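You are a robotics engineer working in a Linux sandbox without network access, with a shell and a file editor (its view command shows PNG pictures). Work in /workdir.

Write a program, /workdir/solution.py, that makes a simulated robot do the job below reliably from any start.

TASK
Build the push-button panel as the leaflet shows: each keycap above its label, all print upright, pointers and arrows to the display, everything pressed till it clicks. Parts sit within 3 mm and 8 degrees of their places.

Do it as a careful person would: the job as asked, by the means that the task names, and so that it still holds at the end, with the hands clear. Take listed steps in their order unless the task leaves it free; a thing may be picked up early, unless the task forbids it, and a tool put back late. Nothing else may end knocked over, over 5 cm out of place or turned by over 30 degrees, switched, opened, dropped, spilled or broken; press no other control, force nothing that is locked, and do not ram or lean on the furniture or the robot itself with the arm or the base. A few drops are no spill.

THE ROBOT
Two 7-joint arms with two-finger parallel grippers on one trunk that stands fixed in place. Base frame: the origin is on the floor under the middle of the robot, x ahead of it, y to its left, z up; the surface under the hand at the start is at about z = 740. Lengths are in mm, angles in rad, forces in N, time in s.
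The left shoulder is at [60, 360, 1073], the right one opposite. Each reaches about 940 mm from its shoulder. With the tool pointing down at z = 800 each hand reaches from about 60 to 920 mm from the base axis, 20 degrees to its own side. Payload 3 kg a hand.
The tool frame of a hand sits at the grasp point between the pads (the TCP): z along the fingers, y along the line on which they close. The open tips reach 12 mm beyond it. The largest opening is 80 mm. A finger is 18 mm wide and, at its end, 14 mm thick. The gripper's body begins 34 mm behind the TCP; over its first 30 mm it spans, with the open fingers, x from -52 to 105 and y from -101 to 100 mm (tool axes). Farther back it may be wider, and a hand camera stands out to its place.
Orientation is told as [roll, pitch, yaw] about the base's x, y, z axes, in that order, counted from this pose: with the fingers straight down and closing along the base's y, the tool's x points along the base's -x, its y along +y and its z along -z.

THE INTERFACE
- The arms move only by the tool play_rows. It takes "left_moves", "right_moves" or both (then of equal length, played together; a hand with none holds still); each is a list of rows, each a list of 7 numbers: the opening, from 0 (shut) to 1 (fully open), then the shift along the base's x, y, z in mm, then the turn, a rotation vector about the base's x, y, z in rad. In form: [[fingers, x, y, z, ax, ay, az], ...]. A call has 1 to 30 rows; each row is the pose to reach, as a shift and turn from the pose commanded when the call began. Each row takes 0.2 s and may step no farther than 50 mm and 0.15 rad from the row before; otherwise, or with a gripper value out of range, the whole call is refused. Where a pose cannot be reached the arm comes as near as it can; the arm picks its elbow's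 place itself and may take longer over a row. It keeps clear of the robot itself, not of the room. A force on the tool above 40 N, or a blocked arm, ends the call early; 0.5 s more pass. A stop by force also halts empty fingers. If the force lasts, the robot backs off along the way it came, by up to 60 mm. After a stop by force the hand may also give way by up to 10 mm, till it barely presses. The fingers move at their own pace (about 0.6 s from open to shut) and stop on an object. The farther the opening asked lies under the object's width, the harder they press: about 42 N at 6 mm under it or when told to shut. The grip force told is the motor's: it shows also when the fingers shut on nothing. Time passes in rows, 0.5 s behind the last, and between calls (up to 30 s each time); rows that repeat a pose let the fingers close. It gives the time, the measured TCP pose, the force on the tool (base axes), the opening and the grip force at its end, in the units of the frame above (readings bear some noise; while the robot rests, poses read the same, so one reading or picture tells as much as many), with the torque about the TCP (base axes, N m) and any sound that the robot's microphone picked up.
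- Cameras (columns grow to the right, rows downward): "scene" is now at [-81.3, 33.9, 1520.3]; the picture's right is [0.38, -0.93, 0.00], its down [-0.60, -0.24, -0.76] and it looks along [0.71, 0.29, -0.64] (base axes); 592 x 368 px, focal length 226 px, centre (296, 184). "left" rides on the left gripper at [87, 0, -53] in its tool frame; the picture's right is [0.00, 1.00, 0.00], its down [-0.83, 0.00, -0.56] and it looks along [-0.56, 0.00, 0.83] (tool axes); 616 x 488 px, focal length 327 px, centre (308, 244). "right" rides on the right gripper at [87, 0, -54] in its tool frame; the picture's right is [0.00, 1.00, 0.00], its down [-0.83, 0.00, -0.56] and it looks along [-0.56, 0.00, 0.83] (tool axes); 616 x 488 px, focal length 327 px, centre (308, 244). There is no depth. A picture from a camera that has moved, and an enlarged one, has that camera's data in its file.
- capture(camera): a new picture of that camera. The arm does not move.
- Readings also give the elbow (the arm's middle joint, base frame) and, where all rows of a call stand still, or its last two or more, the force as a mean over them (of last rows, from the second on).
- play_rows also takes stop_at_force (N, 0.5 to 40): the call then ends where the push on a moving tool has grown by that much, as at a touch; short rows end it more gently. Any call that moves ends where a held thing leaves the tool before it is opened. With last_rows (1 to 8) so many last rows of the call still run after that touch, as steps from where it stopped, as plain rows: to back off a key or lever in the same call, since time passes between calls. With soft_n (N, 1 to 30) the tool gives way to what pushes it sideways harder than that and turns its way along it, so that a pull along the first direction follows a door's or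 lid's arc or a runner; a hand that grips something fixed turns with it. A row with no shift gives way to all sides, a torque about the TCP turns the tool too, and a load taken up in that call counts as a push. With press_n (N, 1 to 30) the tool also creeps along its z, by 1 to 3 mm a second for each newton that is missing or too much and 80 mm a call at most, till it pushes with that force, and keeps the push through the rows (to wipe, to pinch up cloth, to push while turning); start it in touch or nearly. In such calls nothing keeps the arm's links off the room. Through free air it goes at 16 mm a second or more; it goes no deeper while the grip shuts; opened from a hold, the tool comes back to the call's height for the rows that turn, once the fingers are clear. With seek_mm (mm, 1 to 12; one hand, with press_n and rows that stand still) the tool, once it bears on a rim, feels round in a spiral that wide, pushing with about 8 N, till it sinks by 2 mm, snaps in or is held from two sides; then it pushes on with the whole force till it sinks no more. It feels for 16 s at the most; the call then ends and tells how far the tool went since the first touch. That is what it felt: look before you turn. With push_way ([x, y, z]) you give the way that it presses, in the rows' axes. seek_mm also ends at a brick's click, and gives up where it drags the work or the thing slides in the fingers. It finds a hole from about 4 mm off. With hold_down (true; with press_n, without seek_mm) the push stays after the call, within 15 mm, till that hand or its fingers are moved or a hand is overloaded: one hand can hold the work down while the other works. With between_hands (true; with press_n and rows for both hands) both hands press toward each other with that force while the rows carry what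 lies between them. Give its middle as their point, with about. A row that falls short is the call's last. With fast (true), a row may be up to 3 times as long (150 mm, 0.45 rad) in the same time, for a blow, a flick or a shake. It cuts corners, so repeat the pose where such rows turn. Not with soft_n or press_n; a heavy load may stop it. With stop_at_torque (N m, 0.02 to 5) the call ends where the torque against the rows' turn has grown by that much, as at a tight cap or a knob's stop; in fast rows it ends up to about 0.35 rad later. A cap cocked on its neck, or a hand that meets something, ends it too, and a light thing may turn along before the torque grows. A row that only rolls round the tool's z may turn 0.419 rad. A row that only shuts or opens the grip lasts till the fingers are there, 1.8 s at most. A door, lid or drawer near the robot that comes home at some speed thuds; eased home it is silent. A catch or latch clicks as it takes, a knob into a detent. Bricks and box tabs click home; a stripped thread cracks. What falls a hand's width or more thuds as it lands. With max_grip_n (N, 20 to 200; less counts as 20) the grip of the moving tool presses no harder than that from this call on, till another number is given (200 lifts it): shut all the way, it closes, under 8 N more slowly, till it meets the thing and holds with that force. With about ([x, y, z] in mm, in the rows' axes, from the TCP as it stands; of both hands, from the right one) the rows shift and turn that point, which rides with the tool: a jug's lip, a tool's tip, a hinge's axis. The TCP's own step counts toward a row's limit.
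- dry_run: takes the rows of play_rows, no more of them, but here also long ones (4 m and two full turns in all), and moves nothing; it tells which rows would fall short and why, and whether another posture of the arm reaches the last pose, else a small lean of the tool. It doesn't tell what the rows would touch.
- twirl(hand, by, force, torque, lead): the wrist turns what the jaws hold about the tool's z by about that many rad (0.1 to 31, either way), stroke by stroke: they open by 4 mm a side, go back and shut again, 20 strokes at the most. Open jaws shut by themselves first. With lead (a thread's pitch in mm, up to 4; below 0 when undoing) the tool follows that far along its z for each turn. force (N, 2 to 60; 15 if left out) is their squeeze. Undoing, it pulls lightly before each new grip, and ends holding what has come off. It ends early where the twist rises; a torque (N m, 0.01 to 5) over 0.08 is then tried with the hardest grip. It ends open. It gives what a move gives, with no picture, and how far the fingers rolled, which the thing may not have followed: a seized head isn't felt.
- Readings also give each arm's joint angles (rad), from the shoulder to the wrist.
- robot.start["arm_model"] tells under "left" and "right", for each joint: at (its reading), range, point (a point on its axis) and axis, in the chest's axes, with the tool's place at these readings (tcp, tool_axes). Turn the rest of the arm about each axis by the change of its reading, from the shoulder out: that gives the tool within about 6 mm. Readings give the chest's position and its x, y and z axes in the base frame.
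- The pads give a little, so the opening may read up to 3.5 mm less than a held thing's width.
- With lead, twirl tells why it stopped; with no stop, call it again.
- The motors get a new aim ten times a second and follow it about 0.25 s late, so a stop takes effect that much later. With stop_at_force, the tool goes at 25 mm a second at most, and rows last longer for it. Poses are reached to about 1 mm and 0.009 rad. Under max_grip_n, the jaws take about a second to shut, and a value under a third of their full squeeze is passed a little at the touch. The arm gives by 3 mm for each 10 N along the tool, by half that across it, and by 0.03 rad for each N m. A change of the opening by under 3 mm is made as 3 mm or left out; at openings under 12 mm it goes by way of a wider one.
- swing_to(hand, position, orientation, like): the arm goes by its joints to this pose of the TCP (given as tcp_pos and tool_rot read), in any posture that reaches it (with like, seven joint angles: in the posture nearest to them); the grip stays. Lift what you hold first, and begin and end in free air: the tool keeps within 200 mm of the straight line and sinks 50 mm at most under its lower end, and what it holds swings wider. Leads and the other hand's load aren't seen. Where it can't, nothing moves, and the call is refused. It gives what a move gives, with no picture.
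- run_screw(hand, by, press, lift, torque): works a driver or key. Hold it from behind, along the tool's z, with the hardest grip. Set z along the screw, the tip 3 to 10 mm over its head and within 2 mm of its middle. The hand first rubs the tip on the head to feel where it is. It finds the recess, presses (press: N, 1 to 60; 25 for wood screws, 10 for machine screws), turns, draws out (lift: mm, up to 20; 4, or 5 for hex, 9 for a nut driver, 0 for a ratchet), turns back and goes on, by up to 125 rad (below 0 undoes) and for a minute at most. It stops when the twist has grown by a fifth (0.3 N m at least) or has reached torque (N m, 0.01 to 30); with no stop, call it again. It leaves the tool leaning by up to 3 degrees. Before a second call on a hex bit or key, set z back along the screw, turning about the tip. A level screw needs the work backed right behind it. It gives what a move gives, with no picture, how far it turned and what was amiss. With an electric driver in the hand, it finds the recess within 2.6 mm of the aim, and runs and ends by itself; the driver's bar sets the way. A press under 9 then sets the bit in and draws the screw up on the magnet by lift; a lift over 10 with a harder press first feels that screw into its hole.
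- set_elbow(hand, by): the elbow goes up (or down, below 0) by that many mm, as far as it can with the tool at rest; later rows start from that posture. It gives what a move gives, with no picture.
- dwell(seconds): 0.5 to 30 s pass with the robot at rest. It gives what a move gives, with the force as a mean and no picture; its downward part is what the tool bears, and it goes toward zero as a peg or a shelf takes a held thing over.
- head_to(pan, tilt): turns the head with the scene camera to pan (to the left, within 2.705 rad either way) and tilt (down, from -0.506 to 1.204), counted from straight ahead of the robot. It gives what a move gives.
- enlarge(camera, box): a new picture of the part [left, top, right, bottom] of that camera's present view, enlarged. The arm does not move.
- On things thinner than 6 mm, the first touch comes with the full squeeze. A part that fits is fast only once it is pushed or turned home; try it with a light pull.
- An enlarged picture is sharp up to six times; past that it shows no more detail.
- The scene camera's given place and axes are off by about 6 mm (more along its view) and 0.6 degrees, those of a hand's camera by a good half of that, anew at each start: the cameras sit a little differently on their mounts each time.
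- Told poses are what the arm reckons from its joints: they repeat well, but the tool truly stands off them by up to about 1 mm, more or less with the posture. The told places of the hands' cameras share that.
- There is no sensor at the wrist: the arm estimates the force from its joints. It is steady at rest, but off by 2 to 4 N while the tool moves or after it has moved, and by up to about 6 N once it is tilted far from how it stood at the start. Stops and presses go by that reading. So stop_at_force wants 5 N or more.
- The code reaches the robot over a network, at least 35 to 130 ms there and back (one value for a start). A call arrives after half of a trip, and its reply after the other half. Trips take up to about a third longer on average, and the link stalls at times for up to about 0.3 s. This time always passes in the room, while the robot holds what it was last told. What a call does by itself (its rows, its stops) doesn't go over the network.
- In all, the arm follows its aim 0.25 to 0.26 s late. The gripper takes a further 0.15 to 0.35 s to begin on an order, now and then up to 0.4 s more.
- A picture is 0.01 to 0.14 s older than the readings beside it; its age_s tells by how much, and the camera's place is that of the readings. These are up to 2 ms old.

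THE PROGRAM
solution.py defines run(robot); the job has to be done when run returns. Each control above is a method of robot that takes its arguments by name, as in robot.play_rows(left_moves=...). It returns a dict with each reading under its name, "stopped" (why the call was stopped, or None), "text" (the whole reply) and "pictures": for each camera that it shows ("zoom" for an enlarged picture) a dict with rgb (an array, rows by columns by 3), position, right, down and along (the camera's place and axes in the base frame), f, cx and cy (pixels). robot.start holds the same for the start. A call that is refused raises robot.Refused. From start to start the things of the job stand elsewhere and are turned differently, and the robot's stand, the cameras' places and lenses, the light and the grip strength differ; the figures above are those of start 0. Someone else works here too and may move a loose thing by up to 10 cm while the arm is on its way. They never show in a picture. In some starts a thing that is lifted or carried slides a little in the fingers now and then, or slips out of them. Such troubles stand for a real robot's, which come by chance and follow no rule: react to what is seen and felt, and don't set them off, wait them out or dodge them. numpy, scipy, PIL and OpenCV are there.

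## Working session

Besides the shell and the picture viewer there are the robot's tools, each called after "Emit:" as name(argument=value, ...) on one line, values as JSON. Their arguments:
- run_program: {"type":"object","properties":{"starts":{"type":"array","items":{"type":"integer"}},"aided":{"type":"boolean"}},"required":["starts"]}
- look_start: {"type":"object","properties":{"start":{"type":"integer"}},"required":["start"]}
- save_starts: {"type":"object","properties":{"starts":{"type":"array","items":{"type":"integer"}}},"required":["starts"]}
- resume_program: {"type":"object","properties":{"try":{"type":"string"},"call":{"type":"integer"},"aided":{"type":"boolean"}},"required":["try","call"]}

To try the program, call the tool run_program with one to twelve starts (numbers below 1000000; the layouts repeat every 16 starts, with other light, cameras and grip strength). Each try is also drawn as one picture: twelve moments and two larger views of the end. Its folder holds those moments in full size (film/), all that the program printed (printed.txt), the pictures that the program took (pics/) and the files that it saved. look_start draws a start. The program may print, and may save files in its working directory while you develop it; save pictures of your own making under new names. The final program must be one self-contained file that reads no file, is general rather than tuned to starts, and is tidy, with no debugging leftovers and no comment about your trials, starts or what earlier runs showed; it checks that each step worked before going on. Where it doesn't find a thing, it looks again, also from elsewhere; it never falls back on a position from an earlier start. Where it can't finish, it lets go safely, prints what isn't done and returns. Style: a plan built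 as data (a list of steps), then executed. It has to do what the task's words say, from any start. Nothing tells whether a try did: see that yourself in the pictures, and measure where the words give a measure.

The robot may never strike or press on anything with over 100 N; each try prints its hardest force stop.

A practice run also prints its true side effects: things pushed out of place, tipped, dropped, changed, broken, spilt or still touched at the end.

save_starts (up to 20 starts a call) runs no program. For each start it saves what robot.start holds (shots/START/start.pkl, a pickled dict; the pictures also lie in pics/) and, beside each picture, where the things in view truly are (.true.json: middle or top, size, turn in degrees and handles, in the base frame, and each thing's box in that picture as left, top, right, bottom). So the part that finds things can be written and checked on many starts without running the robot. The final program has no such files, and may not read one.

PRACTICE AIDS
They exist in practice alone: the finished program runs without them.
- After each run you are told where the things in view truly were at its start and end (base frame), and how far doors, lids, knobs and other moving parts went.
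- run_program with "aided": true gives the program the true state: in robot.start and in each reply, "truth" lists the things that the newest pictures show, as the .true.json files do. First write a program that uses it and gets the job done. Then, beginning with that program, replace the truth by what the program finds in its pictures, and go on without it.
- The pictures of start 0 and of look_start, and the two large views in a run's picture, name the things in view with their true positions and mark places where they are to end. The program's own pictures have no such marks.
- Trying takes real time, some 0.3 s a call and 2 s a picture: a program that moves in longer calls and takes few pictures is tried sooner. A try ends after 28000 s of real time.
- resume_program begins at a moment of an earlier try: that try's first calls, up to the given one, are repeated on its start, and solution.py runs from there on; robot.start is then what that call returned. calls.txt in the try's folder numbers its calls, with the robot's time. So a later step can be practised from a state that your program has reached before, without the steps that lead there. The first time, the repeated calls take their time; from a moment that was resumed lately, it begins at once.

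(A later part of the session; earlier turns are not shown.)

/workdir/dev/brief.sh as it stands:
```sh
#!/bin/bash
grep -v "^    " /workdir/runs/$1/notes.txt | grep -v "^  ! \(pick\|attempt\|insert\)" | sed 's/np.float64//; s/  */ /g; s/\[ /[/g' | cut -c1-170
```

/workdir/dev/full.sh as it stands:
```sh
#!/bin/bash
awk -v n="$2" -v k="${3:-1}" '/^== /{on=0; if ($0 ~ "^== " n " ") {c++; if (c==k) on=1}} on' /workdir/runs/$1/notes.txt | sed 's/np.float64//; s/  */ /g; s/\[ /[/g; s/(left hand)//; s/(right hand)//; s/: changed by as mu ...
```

Emit:
run_program(starts=[5,13,1,10])

```text
start 5: the program ran to its end; ended at 310 s after 336 calls; force stops 0; side effects: none; picture: runs/019_start5/film.png
truly, at the start (base frame, mm): time dial ring middle [757.0, 338.0, 744.0], turned 117.0 degrees; power dial ring middle [557.0, 502.0, 744.0], turned 114.0 degrees; button spring middle [884.0, 339.0, 746.0], turned -53.0 degrees; seven keycap middle [624.0, -123.0, 746.0], turned -27.0 degrees; start keycap middle [625.0, -210.0, 746.0], turned -4.0 degrees; two keycap middle [680.0, -82.0, 746.0], turned 12.0 degrees; four keycap middle [570.0, -292.0, 746.0], turned -75.0 degrees; nine keycap middle [498.0, -121.0, 746.0], turned 50.0 degrees; zero keycap middle [462.0, 44.0, 746.0], turned 171.0 degrees; stop keycap middle [563.0, -139.0, 746.0], turned -164.0 degrees; one keycap middle [458.0, -174.0, 746.0], turned 58.0 degrees; six keycap middle [721.0, -274.0, 746.0], turned -140.0 degrees; three keycap middle [792.0, -160.0, 746.0], turned 173.0 degrees; eight keycap middle [423.0, -106.0, 746.0], turned 82.0 degrees; five keycap middle [541.0, 83.0, 746.0], turned -69.0 degrees; pointer knob middle [468.0, 251.0, 749.0], turned -19.0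 degrees
truly, at the end (base frame, mm): time dial ring middle [666.0, 197.0, 764.0], turned -90.0 degrees; power dial ring middle [667.0, 137.0, 764.0], turned -90.0 degrees; button spring middle [884.0, 339.0, 746.0], turned -53.0 degrees; seven keycap middle [624.0, -123.0, 746.0], turned -27.0 degrees; start keycap middle [625.0, -210.0, 746.0], turned -4.0 degrees; two keycap middle [680.0, -82.0, 746.0], turned 12.0 degrees; four keycap middle [570.0, -292.0, 746.0], turned -75.0 degrees; nine keycap middle [498.0, -121.0, 746.0], turned 50.0 degrees; zero keycap middle [462.0, 44.0, 746.0], turned 171.0 degrees; stop keycap middle [563.0, -139.0, 746.0], turned -164.0 degrees; one keycap middle [458.0, -174.0, 746.0], turned 58.0 degrees; six keycap middle [721.0, -274.0, 746.0], turned -140.0 degrees; three keycap middle [792.0, -160.0, 746.0], turned 173.0 degrees; eight keycap middle [423.0, -106.0, 746.0], turned 82.0 degrees; five keycap middle [541.0, 83.0, 746.0], turned -69.0 degrees; pointer knob middle [667.0, 137.0, 778.0], turned -90.0 degrees
not done the spring could not be fitted

start 13: the program ran to its end; ended at 870 s after 785 calls; force stops 0; side effects: none; picture: runs/019_start13/film.png
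truly, at the start (base frame, mm): time dial ring middle [704.0, 299.0, 744.0], turned -91.0 degrees; power dial ring middle [459.0, 21.0, 744.0], turned 38.0 degrees; button spring middle [640.0, 310.0, 746.0], turned -104.0 degrees; seven keycap middle [400.0, -231.0, 746.0], turned -42.0 degrees; start keycap middle [665.0, -382.0, 746.0], turned -106.0 degrees; two keycap middle [580.0, -278.0, 746.0], turned -56.0 degrees; four keycap middle [674.0, -308.0, 746.0], turned 55.0 degrees; nine keycap middle [853.0, -346.0, 746.0], turned -158.0 degrees; zero keycap middle [754.0, -307.0, 746.0], turned -52.0 degrees; stop keycap middle [460.0, -176.0, 746.0], turned 174.0 degrees; one keycap middle [762.0, -358.0, 746.0], turned -162.0 degrees; six keycap middle [504.0, -141.0, 746.0], turned 163.0 degrees; three keycap middle [625.0, -265.0, 746.0], turned 23.0 degrees; eight keycap middle [576.0, -423.0, 746.0], turned 116.0 degrees; five keycap middle [505.0, -381.0, 746.0], turned -99.0 degrees; pointer knob middle [440.0, 303.0, 749.0], turned 160.0 degrees
truly, at the end (base frame, mm): time dial ring middle [666.0, 46.0, 764.0], turned -90.0 degrees; power dial ring middle [666.0, -14.0, 764.0], turned -90.0 degrees; button spring middle [609.0, 16.0, 766.0], turned -132.0 degrees; seven keycap middle [651.0, -70.0, 769.0], turned -89.0 degrees; start keycap middle [616.0, -142.0, 769.0], turned -90.0 degrees; two keycap middle [721.0, -106.0, 769.0], turned -90.0 degrees; four keycap middle [686.0, -70.0, 769.0], turned -89.0 degrees; nine keycap middle [651.0, -142.0, 769.0], turned -90.0 degrees; zero keycap middle [616.0, -106.0, 769.0], turned -90.0 degrees; stop keycap middle [616.0, -70.0, 769.0], turned -90.0 degrees; one keycap middle [721.0, -70.0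, 769.0], turned -90.0 degrees; six keycap middle [686.0, -142.0, 769.0], turned -90.0 degrees; three keycap middle [721.0, -142.0, 769.0], turned -90.0 degrees; eight keycap middle [651.0, -106.0, 769.0], turned -90.0 degrees; five keycap middle [686.0, -106.0, 769.0], turned -90.0 degrees; pointer knob middle [666.0, -14.0, 778.0], turned -90.0 degrees

start 1: the program ran to its end; ended at 667 s after 584 calls; force stops 0; side effects: none; picture: runs/019_start1/film.png
truly, at the start (base frame, mm): time dial ring middle [816.0, 348.0, 744.0], turned 43.0 degrees; power dial ring middle [717.0, 282.0, 744.0], turned -147.0 degrees; button spring middle [809.0, 252.0, 746.0], turned 64.0 degrees; seven keycap middle [584.0, -198.0, 746.0], turned 158.0 degrees; start keycap middle [766.0, -187.0, 746.0], turned -136.0 degrees; two keycap middle [686.0, -169.0, 746.0], turned 175.0 degrees; four keycap middle [535.0, 93.0, 746.0], turned 67.0 degrees; nine keycap middle [559.0, -5.0, 746.0], turned 16.0 degrees; zero keycap middle [832.0, 119.0, 746.0], turned -158.0 degrees; stop keycap middle [433.0, -34.0, 746.0], turned -167.0 degrees; one keycap middle [469.0, -265.0, 746.0], turned 148.0 degrees; six keycap middle [813.0, -144.0, 746.0], turned 90.0 degrees; three keycap middle [559.0, -123.0, 746.0], turned -155.0 degrees; eight keycap middle [875.0, -281.0, 746.0], turned 135.0 degrees; five keycap middle [578.0, -69.0, 746.0], turned -165.0 degrees; pointer knob middle [474.0, 66.0, 749.0], turned -19.0 degrees
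truly, at the end (base frame, mm): time dial ring middle [717.0, 146.0, 764.0], turned -90.0 degrees; power dial ring middle [717.0, 86.0, 764.0], turned -90.0 degrees; button spring middle [659.0, 117.0, 766.0], turned 32.0 degrees; seven keycap middle [702.0, 30.0, 769.0], turned -91.0 degrees; start keycap middle [667.0, -42.0, 769.0], turned -90.0 degrees; two keycap middle [772.0, -6.0, 769.0], turned -90.0 degrees; four keycap middle [737.0, 30.0, 769.0], turned -90.0 degrees; nine keycap middle [702.0, -42.0, 769.0], turned -90.0 degrees; zero keycap middle [667.0, -6.0, 769.0], turned -90.0 degrees; stop keycap middle [667.0, 30.0, 769.0], turned -90.0 degrees; one keycap middle [772.0, 30.0, 769.0], turned -90.0 degrees; six keycap middle [737.0, -42.0, 769.0], turned -89.0 degrees; three keycap middle [772.0, -42.0, 769.0], turned -90.0 degrees; eight keycap middle [702.0, -6.0, 769.0], turned -90.0 degrees; five keycap middle [737.0, -6.0, 769.0], turned -90.0 degrees; pointer knob middle [717.0, 86.0, 778.0], turned -90.0 degrees

start 10: the program ran to its end; ended at 602 s after 528 calls; force stops 1, the hardest at 40 N; side effects: kp key six is still touched; picture: runs/019_start10/film.png
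truly, at the start (base frame, mm): time dial ring middle [527.0, 65.0, 744.0], turned 53.0 degrees; power dial ring middle [684.0, 196.0, 744.0], turned -92.0 degrees; button spring middle [745.0, 186.0, 746.0], turned -113.0 degrees; seven keycap middle [636.0, -275.0, 746.0], turned -145.0 degrees; start keycap middle [840.0, -332.0, 746.0], turned -86.0 degrees; two keycap middle [569.0, -325.0, 746.0], turned 121.0 degrees; four keycap middle [765.0, -358.0, 746.0], turned 139.0 degrees; nine keycap middle [494.0, -165.0, 746.0], turned 152.0 degrees; zero keycap middle [653.0, -229.0, 746.0], turned 119.0 degrees; stop keycap middle [829.0, -38.0, 746.0], turned 62.0 degrees; one keycap middle [547.0, -185.0, 746.0], turned 49.0 degrees; six keycap middle [541.0, -85.0, 746.0], turned 60.0 degrees; three keycap middle [774.0, -237.0, 746.0], turned -13.0 degrees; eight keycap middle [577.0, -387.0, 746.0], turned -173.0 degrees; five keycap middle [718.0, -325.0, 746.0], turned 70.0 degrees; pointer knob middle [564.0, 260.0, 749.0], turned -40.0 degrees
truly, at the end (base frame, mm): time dial ring middle [716.0, 45.0, 764.0], turned -90.0 degrees; power dial ring middle [716.0, -15.0, 764.0], turned -90.0 degrees; seven keycap middle [636.0, -275.0, 746.0], turned -145.0 degrees; start keycap middle [840.0, -332.0, 746.0], turned -86.0 degrees; two keycap middle [771.0, -106.0, 769.0], turned -90.0 degrees; four keycap middle [736.0, -70.0, 769.0], turned -90.0 degrees; nine keycap middle [494.0, -165.0, 746.0], turned 152.0 degrees; zero keycap middle [653.0, -229.0, 746.0], turned 119.0 degrees; stop keycap middle [829.0, -38.0, 746.0], turned 62.0 degrees; one keycap middle [771.0, -70.0, 769.0], turned -90.0 degrees; six keycap middle [654.0, -101.0, 793.0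], turned -72.0 degrees; three keycap middle [771.0, -142.0, 769.0], turned -90.0 degrees; eight keycap middle [577.0, -387.0, 746.0], turned -173.0 degrees; five keycap middle [736.0, -106.0, 769.0], turned -90.0 degrees; pointer knob middle [716.0, 46.0, 778.0], turned -90.0 degrees; pointer knob middle [716.0, -14.0, 778.0], turned -90.0 degrees
not done the 6 could not be fitted
```

View /workdir/runs/019_start13/film.png

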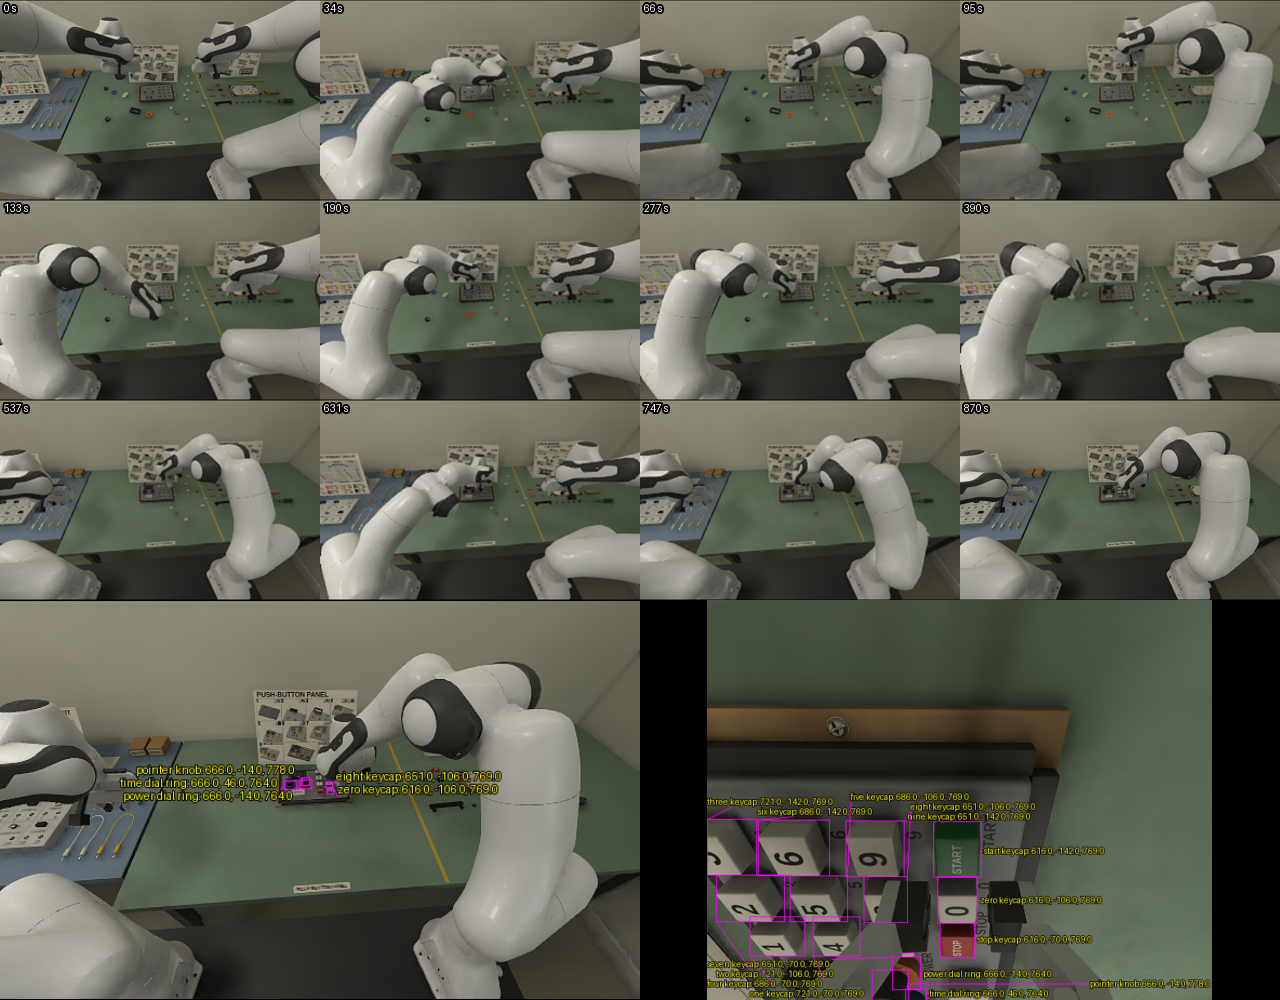

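```bash
cd /workdir/dev; ./brief.sh 019_start5 | awk '/== spring/{on=1} on' | head -8; ./full.sh 019_start10 6 | head -64; for r in 019_start13 019_start1 019_start10 016_start3 016_start6; do echo $r; grep -a "^  ! \(sight\|check\|pick\|attempt\|inspect\|free\)\|LOST\|^press" ../runs/$r/notes.txt | cut -c1-200| uniq -c | head -12; done
```

```text
== spring 42
plan_transfer spring [885. 339.32 740.16] [-0. -0. 4.3] None
plan_transfer spring [885. 339.32 740.16] [-0. -0. 4.3] None
plan_transfer spring [885. 339.32 740.16] [-0. -0. 4.3] None
plan_transfer spring [885. 339.32 740.16] [-0. -0. 4.3] None
plan_transfer spring [885. 339.32 740.16] [-0. -0. 4.3] None
plan_transfer spring [885. 339.32 740.16] [-0. -0. 4.3] None
plan_transfer spring [885. 339.32 740.16] [-0. -0. 4.3] None
== 6 53
plan_transfer 6 [540.12 -85.64 739.44] [-0. 0. 149.9] ('right', '[0. 0. 13.6] [0. 0. -90.]', 12, 2.4, (11.0), True)
 586.1 r follow<g [539.89 -85.2 780.28] err [-0.23 0.44 -0.76] [1. 2. 1.] F [1.4 -0.5 0.6] w 31.4 
sight 6 [540.66 -84.52 739.9 ] [-0. 0. 149.9]
 587.0 r move<pick [540.52 -84.57 767.93] err [-0.09 0.69 -0.92] [2. 3. 0.] F [0.7 0.3 1.8] w 31.4 
 588.7 r move<lower [540.82 -84.57 753.33] err [0.21 0.68 -0.52] [2. 3. 0.] F [1.5 1.5 1.9] w 31.4 
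 590.4 r open<pick [540.82 -84.57 753.43] err [0.21 0.68 -0.42] [2. 3. 0.] F [1.4 1.5 2. ] w 18.4 
pick True [-0.04 0. -13.53] [-0. 0.2 90. ]
 594.9 r follow<g [717.44 -136.76 801.13] err [-17.58 5.11 -1.84] [-2. -1. 252.] F [0.2 -0.4 -0.1] w 18.4 right hand out of reach, approached as far as the arm can: row 2
 ! follow Mishap('the arm fell short')
 ! attempt Mishap('the arm fell short')
 595.7 r follow<g [709.68 -132.21 801.03] err [195.21 -137.97 28.06] [10. 7. 0.] F [0.4 -0.5 0.6] w 18.4 right hand out of reach, approached as far as the arm can: row 1 
 ! follow Mishap('the arm fell short')
 ! free_hands Mishap('the arm fell short')
 596.5 r follow<g [701.51 -128.05 801.03] err [187.04 -133.81 28.06] [17. 11. 10.] F [1.6 0.3 0.6] w 18.4 right hand out of reach, approached as far as the arm can: row 1
 ! follow Mishap('the arm fell short')
 ! free_hands Mishap('the arm fell short')
 597.2 r follow<g [694.43 -124.49 801.43] err [179.96 -130.26 28.46] [25. 15. 9.] F [0.8 -0.1 0.3] w 18.4 right hand out of reach, approached as far as the arm can: row 1
 ! follow Mishap('the arm fell short')
 ! free_hands Mishap('the arm fell short')
 598.0 r follow<g [685.57 -119.23 801.23] err [171.1 -124.99 28.26] [25. 16. 9.] F [0.3 0.5 0.1] w 18.4 right hand out of reach, approached as far as the arm can: row 1 (
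 ! follow Mishap('the arm fell short')
 ! free_hands Mishap('the arm fell short')
 598.8 r follow<g [678. -114.97 801.03] err [163.53 -120.74 28.06] [35. 24. 9.] F [-0.4 -0.1 0.4] w 18.4 right hand out of reach, approached as far as the arm can: row 1 
 ! follow Mishap('the arm fell short')
 ! free_hands Mishap('the arm fell short')
 599.5 r follow<g [670.33 -110.52 800.33] err [155.86 -116.28 27.36] [43. 32. 5.] F [-0.7 0. 1.1] w 18.4 right hand out of reach, approached as far as the arm can: row 1 
 ! follow Mishap('the arm fell short')
 ! free_hands Mishap('the arm fell short')
 600.3 r follow<g [662.66 -106.46 800.73] err [148.19 -112.22 27.76] [44. 30. 8.] F [-0.1 -0.2 1.6] w 18.4 right hand out of reach, approached as far as the arm can: row 
 ! follow Mishap('the arm fell short')
 ! free_hands Mishap('the arm fell short')
 601.1 r follow<g [658.38 -103.73 800.43] err [143.91 -109.49 27.46] [50. 30. 11.] F [0. -0.1 1.7] w 18.4 right hand out of reach, approached as far as the arm can: row 1
 ! follow Mishap('the arm fell short')
 ! free_hands Mishap('the arm fell short')
 601.8 r follow<g [654. -101.1 800.53] err [139.53 -106.86 27.56] [52. 39. -2.] F [-0.3 -0.4 1.2] w 18.4 right hand out of reach, approached as far as the arm can: row 1 
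 ! follow Mishap('the arm fell short')
 ! free_hands Mishap('the arm fell short')
019_start13
      1   ! check_hold Mishap('the display sits badly in the fingers')
      1   ! check_hold Mishap('the knob sits badly in the fingers')
      1   ! attempt Mishap('the knob sits badly in the fingers')
      1   ! check_hold Mishap('the knob sits badly in the fingers')
      1 press False
      1   ! sight Mishap('the 3 is no longer there')
      1   ! pick Mishap('the 3 is no longer there')
      1   ! attempt Mishap('the 3 is no longer there')
      2 press False
019_start1
      1   ! sight Mishap('the display is no longer there')
      1   ! pick Mishap('the display is no longer there')
      1   ! attempt Mishap('the display is no longer there')
019_start10
      1   ! attempt Mishap('the knob does not go on')
      1   ! sight Mishap('the knob is no longer there')
      1   ! pick Mishap('the knob is no longer there')
      1   ! attempt Mishap('the knob is no longer there')
      1 press True
      1   ! attempt Mishap('the spring does not go on')
      1   ! attempt Mishap('the 5 does not go on')
      1   ! attempt Mishap('the arm fell short')
      9   ! free_hands Mishap('the arm fell short')
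016_start3
      5   ! attempt Mishap('the spring does not go on')
      1   ! attempt Mishap('the 2 does not go on')
      1 press False
      1   ! check_hold Mishap('the 6 sits badly in the fingers')
      1 LOST [514.89   4.91 773.09] 20.7  stopped in row 1 (right hand): the held thing left the tool; the commanded pose is now the measured one
      1   ! attempt Mishap('the 6 has slipped out')
016_start6
      1   ! check_hold Mishap('the knob sits badly in the fingers')
      1   ! attempt Mishap('the knob sits badly in the fingers')
      2   ! check_hold Mishap('the knob sits badly in the fingers')
      1   ! attempt Mishap('the knob sits badly in the fingers')
      2   ! check_hold Mishap('the knob sits badly in the fingers')
      1   ! attempt Mishap('the knob sits badly in the fingers')
      1   ! free_hands Mishap('the arm fell short')
      2   ! check_hold Mishap('the knob sits badly in the fingers')
      1   ! attempt Mishap('the knob sits badly in the fingers')
      1   ! free_hands Mishap('the arm fell short')
      1   ! check_hold Mishap('the knob sits badly in the fingers')
      2   ! attempt Mishap('the spring does not go on')
```

```bash
cd /workdir && ls dev dev/src runs | head -100 && wc -l dev/src/* && cat dev/src/a_head.py dev/src/b_geometry.py dev/src/e_arm.py
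```

```text
dev:
ba1.pkl
ba1.py
ba2.pkl
ba2.py
brief.sh
build.py
dims.py
dims2.py
e1.py
e10.py
e11.py
e2.py
e3.py
e4.py
e5.py
e6.py
e7.py
e8.py
e9.py
ed.py
exp_base.py
fitdims.py
fitparts.py
fitparts2.py
full.sh
geo.py
glyph_table.old
glyph_table.txt
glyphs.pkl
glyphs.py
glyphs2.py
hook.py
leaf.py
lib.py
mkglyphs.py
parts.pkl
runs16.py
src
t1.pkl
t1.py
t10.py
t11.py
t12.py
t13.py
t14.py
t15.py
t16.py
t17.py
t18.py
t19.py
t2.py
t20.py
t21.py
t22.py
t23.py
t24.py
t25.py
t26.py
t27.py
t28.py
t29.py
t3.py
t4.py
t5.py
t6.py
t7.py
t8.py
t9.py

dev/src:
a_head.py
b_geometry.py
c_shapes.py
d_vision.py
e_arm.py
f_find.py
g_bench.py
h_job.py
i_work.py

runs:
002_start1
003_start1
004_start0
004_start2
004_start3
004_start4
005_start0
006_start0
007_start0
008_start0
009_start0
010_start1
011_start1
012_start1
013_start1
013_start2
014_start1
015_start2
   17 dev/src/a_head.py
   43 dev/src/b_geometry.py
  203 dev/src/c_shapes.py
  160 dev/src/d_vision.py
  187 dev/src/e_arm.py
  140 dev/src/f_find.py
  232 dev/src/g_bench.py
  178 dev/src/h_job.py
  208 dev/src/i_work.py
 1368 total
"""Builds the push-button panel as its leaflet shows.

Lengths are in mm, angles in rad, forces in N. The frame of the panel and of each part has x toward the top of
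its print, y to the left and z up; a part's origin is the middle of its underside.
"""
import base64
import itertools
from contextlib import suppress
from dataclasses import dataclass, replace

import cv2
import numpy as np
from numpy import pi
from numpy.linalg import inv, norm
from scipy.optimize import least_squares, linear_sum_assignment
from scipy.spatial.transform import Rotation

# ---------------------------------------------------------------- geometry

def unit(v):
    return v / np.maximum(norm(v, axis=-1, keepdims=True), 1e-9)


def wrap(angle):
    return (angle + pi) % (2 * pi) - pi


def frame(position=(0, 0, 0), yaw=0.0, pitch=0.0, roll=0.0):
    """A pose as a 4 x 4 matrix."""
    pose = np.eye(4)
    pose[:3, :3] = Rotation.from_euler("xyz", [roll, pitch, yaw]).as_matrix()
    pose[:3, 3] = position
    return pose


def apply(pose, points):
    return np.asarray(points, float) @ pose[:3, :3].T + pose[:3, 3]


def moved(pose, shift=(0, 0, 0), turn=(0, 0, 0)):
    """The pose shifted and turned about its own origin, both in the outer axes."""
    result = pose.copy()
    result[:3, :3] = Rotation.from_rotvec(np.array(turn, float)).as_matrix() @ pose[:3, :3]
    result[:3, 3] += shift
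    return result


def between(start, end):
    """The shift and turn that take one pose to another."""
    return end[:3, 3] - start[:3, 3], Rotation.from_matrix(end[:3, :3] @ start[:3, :3].T).as_rotvec()


def heading(pose):
    return np.arctan2(pose[1, 0], pose[0, 0])


def grid(*axes):
    return np.stack(np.meshgrid(*axes, indexing="ij"), -1)


# ---------------------------------------------------------------- the arms
# A hand's pose has its origin at the TCP, y along the closing line and z up the fingers; its camera is on the -x side.

TIP = 12.0          # how far the fingertips reach beyond the TCP
WRIST = (207, 88)   # the wrist's place behind the TCP and beside the tool's axis
STRETCH = 713.0     # the farthest that the wrist goes from the shoulder
TWIST = 2.72        # how far the last joint turns from its middle


class Mishap(Exception):
    """Something did not go as meant; the step is tried again from what can be seen."""


def finger_corners(opening, sign):
    """The corners of a finger's tip and of its knuckle."""
    tip = grid((-9, 9), (0, 14), (-TIP, 9)).reshape(-1, 3)
    knuckle = np.r_[grid((-10, 10), (5, 15), (9,)), grid((-12, 12), (11, 28), (27,)), grid((-12, 12), (11, 28), (36,))]
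    return [(corners + (0, opening / 2, 0)) * (1, sign, 1) for corners in (tip, knuckle.reshape(-1, 3))]


def camera_pose(picture):
    pose = frame(picture["position"])
    pose[:3, :3] = Rotation.from_matrix(np.c_[picture["right"], picture["down"], picture["along"]]).as_matrix()
    return pose


class Arm:
    """One arm. Its poses are in the world: the base frame, set right so that both arms agree on the panel."""

    def __init__(self, robot, side):
        self.robot, self.side, self.hand = robot, side, 1 if side == "left" else -1
        model = robot.start["arm_model"][side]
        self.shoulder = np.add(robot.start["chest position"], model["point"][0])
        self.twist_middle = np.mean(model["range"][6]) * np.sign(model["axis"][6][2])
        self.to_world = np.eye(4)
        self.load = self.hold = None    # the part in the fingers, and its pose in the hand's frame
        self.arrived, self.clicked = True, False
        self.offset = np.zeros(3)       # from the TCP's reading to its place by the camera's reading, which is finer
        self.sag = np.zeros(3)          # from the TCP's aim to that place
        self.read(robot.start)
        self.aim, self.opening = self.pose, 80.0
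        self.told_mounts = [inv(self.reading) @ camera_pose(robot.start["pictures"][side])]
        self.set_camera(np.eye(4))
        self.lens = {key: robot.start["pictures"][side][key] for key in ("f", "cx", "cy")}
        self.picture_size = np.array(robot.start["pictures"][side]["rgb"].shape[1::-1])

    def read(self, reply):
        roll, pitch, yaw = reply[self.side + "_tool_rot"]
        self.reading = frame(reply[self.side + "_tcp_pos"], yaw, pitch, roll)
        self.set_pose(self.to_world @ moved(self.reading, self.offset))
        self.force = np.array(reply[self.side + "_force"])
        self.width = reply[self.side + "_gripper_width"]
        self.clicked |= "snap" in reply["text"]

    @property
    def holding(self):
        return self.width > self.opening + 3

    def set_pose(self, pose):
        self.pose = pose
        if self.load:
            self.load.pose = pose @ self.hold

    def set_camera(self, error):
        """error leads from the camera's told pose to its true one."""
        first = self.told_mounts[0]
        self.error = error
        self.mount = moved(first, *np.mean([between(first, told) for told in self.told_mounts], 0)) @ error

    def set_world(self, to_world):
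        self.to_world, self.pose, self.aim = to_world, to_world @ self.pose, to_world @ self.aim

    def bearing(self, pose):
        return np.arctan2(*(pose[:2, 3] - self.shoulder[:2])[::-1])

    def twist(self, pose):
        """How far the last joint stands from the middle of its range."""
        x, y, _ = apply(inv(pose), self.shoulder)
        return wrap(np.arctan2(y, -x) - self.twist_middle)

    def stretch(self, pose):
        """How far the wrist is from the shoulder at the least."""
        axis = apply(inv(pose), self.shoulder) - (0, 0, WRIST[0])
        return np.hypot(axis[2], norm(axis[:2]) - WRIST[1])

    def reaches(self, pose):
        return self.stretch(pose) < STRETCH and abs(self.twist(pose)) < TWIST

    def drawn_in(self, pose, margin=10):
        """The pose, moved level toward the shoulder till the arm reaches it."""
        while self.stretch(pose) > STRETCH - margin:
            pose = moved(pose, 5 * unit((self.shoulder - pose[:3, 3]) * (1, 1, 0)))
        return pose

    def line(self, start, end, step=45.0):
        """Poses from start to end, turning the way that the wrist allows."""
        ends = []
        for pose in (start, end):
            roll, pitch, yaw = Rotation.from_matrix(pose[:3, :3]).as_euler("xyz")
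            wound = self.bearing(pose) + self.twist_middle + self.twist(pose)
            ends.append(np.r_[pose[:3, 3], wound + wrap(yaw - wound), pitch, roll])
        change = ends[1] - ends[0]
        count = int(max(norm(change[:3]) / step, (abs(change[3]) + norm(change[4:])) / 0.14)) + 1
        return [frame(row[:3], *row[3:]) for row in np.linspace(*ends, count + 1)[1:]]

    def rows(self, poses):
        to_base = inv(self.to_world)
        rows = [[self.opening / 80, *np.concatenate(between(to_base @ self.aim, to_base @ pose))] for pose in poses]
        return {self.side + "_moves": [[float(number) for number in row] for row in rows]}

    def play(self, poses, give=6.0, **options):
        """Goes through the poses; ends early where the robot stops, or stays more than give short of them."""
        for first in range(0, len(poses), 20):
            batch = poses[first:first + 20]
            reply = self.robot.play_rows(**self.rows(batch), **options)
            self.read(reply)
            shift, turn = between(self.pose, batch[-1])
            self.arrived = not reply["stopped"] and norm(shift) < give and norm(turn) < give / 80
            self.aim = batch[-1] if self.arrived else self.to_world @ self.reading
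            if self.load and not self.holding:
                raise Mishap(f"the {self.load.name} has slipped out")
            if not self.arrived:
                break
        return reply

    def move(self, goal, step=45.0, **options):
        """Goes straight to goal, allowing for the standing error that the last pictures showed."""
        self.play(self.line(self.aim, moved(goal, -self.sag), step), **options)

    def lower(self, goal, step=2.0):
        """Goes gently down to goal, or till the hand meets something."""
        self.move(goal, step, give=8, stop_at_force=6)

    def feel_in(self):
        """Feels round with a light push till the held part sinks."""
        self.play([self.aim] * 2, give=0, press_n=7, seek_mm=3)

    def ease(self):
        """Takes the push off the hand."""
        self.play([self.to_world @ self.reading], give=30)

    def rise(self, height):
        self.play(self.line(self.aim, self.drawn_in(moved(self.aim, height * UP), 0), 25), give=8)

    def push(self, force):
        """Pushes down harder bit by bit, yielding sideways, till it clicks or the push has that force; then eases."""
        inward = unit((self.shoulder - self.pose[:3, 3]) * (1, 1, 0))
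        for _ in range(12):
            missing = force - self.force[2]
            if self.clicked or missing < 1.5:
                break
            depth = min(3.0, 0.4 * missing)
            self.play([moved(self.aim, 0.1 * self.force * (1, 1, 0) + depth * (0.15 * inward - UP))], give=30)
            if not self.arrived:
                break
        self.ease()

    def open(self, width):
        self.opening = np.clip(width, 0, 80)
        self.play([self.aim], give=8)

    def look(self, point=None, radius=None):
        """A picture from the hand's camera; enlarged to radius round point, if that is given."""
        if point is None:
            picture = self.robot.capture(camera=self.side)["pictures"][self.side]
        else:
            local = apply(inv(self.pose @ self.mount), point)
            middle = local[:2] / local[2] * self.lens["f"] + (self.lens["cx"], self.lens["cy"])
            half = self.picture_size * np.clip(radius * self.lens["f"] / local[2] / self.picture_size[1], 1 / 12, 0.5)
            middle = np.clip(middle, half, self.picture_size - half)
            box = [int(round(edge)) for edge in (*(middle - half), *(middle + half))]
            picture = self.robot.enlarge(camera=self.side, box=box)["pictures"]["zoom"]
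        self.told_mounts.append(inv(self.reading) @ camera_pose(picture))
        view = View(picture, self.to_world @ camera_pose(picture) @ self.error)
        self.set_pose(view.pose @ inv(self.mount))
        self.offset = between(self.reading, inv(self.to_world) @ self.pose)[0]
        self.sag = (self.sag + between(self.aim, self.pose)[0]) / 2
        fingers = [apply(self.pose, corners) for sign in (1, -1) for corners in finger_corners(self.width - 1, sign)]
        view.hide(fingers, lambda points, to_hand=inv(self.pose): apply(to_hand, points)[..., 0] > -10)
        return view

    def viewpoint(self, point, distance, yaw=0.0, pitch=0.0, slant=0.4):
        """The hand's pose from which its camera sees point at that distance, slant off the fingers' line."""
        ray = np.array([np.sin(slant), 0, -np.cos(slant)])
        return frame(point, yaw, pitch) @ frame(-self.mount[:3, 3] - distance * ray)
```

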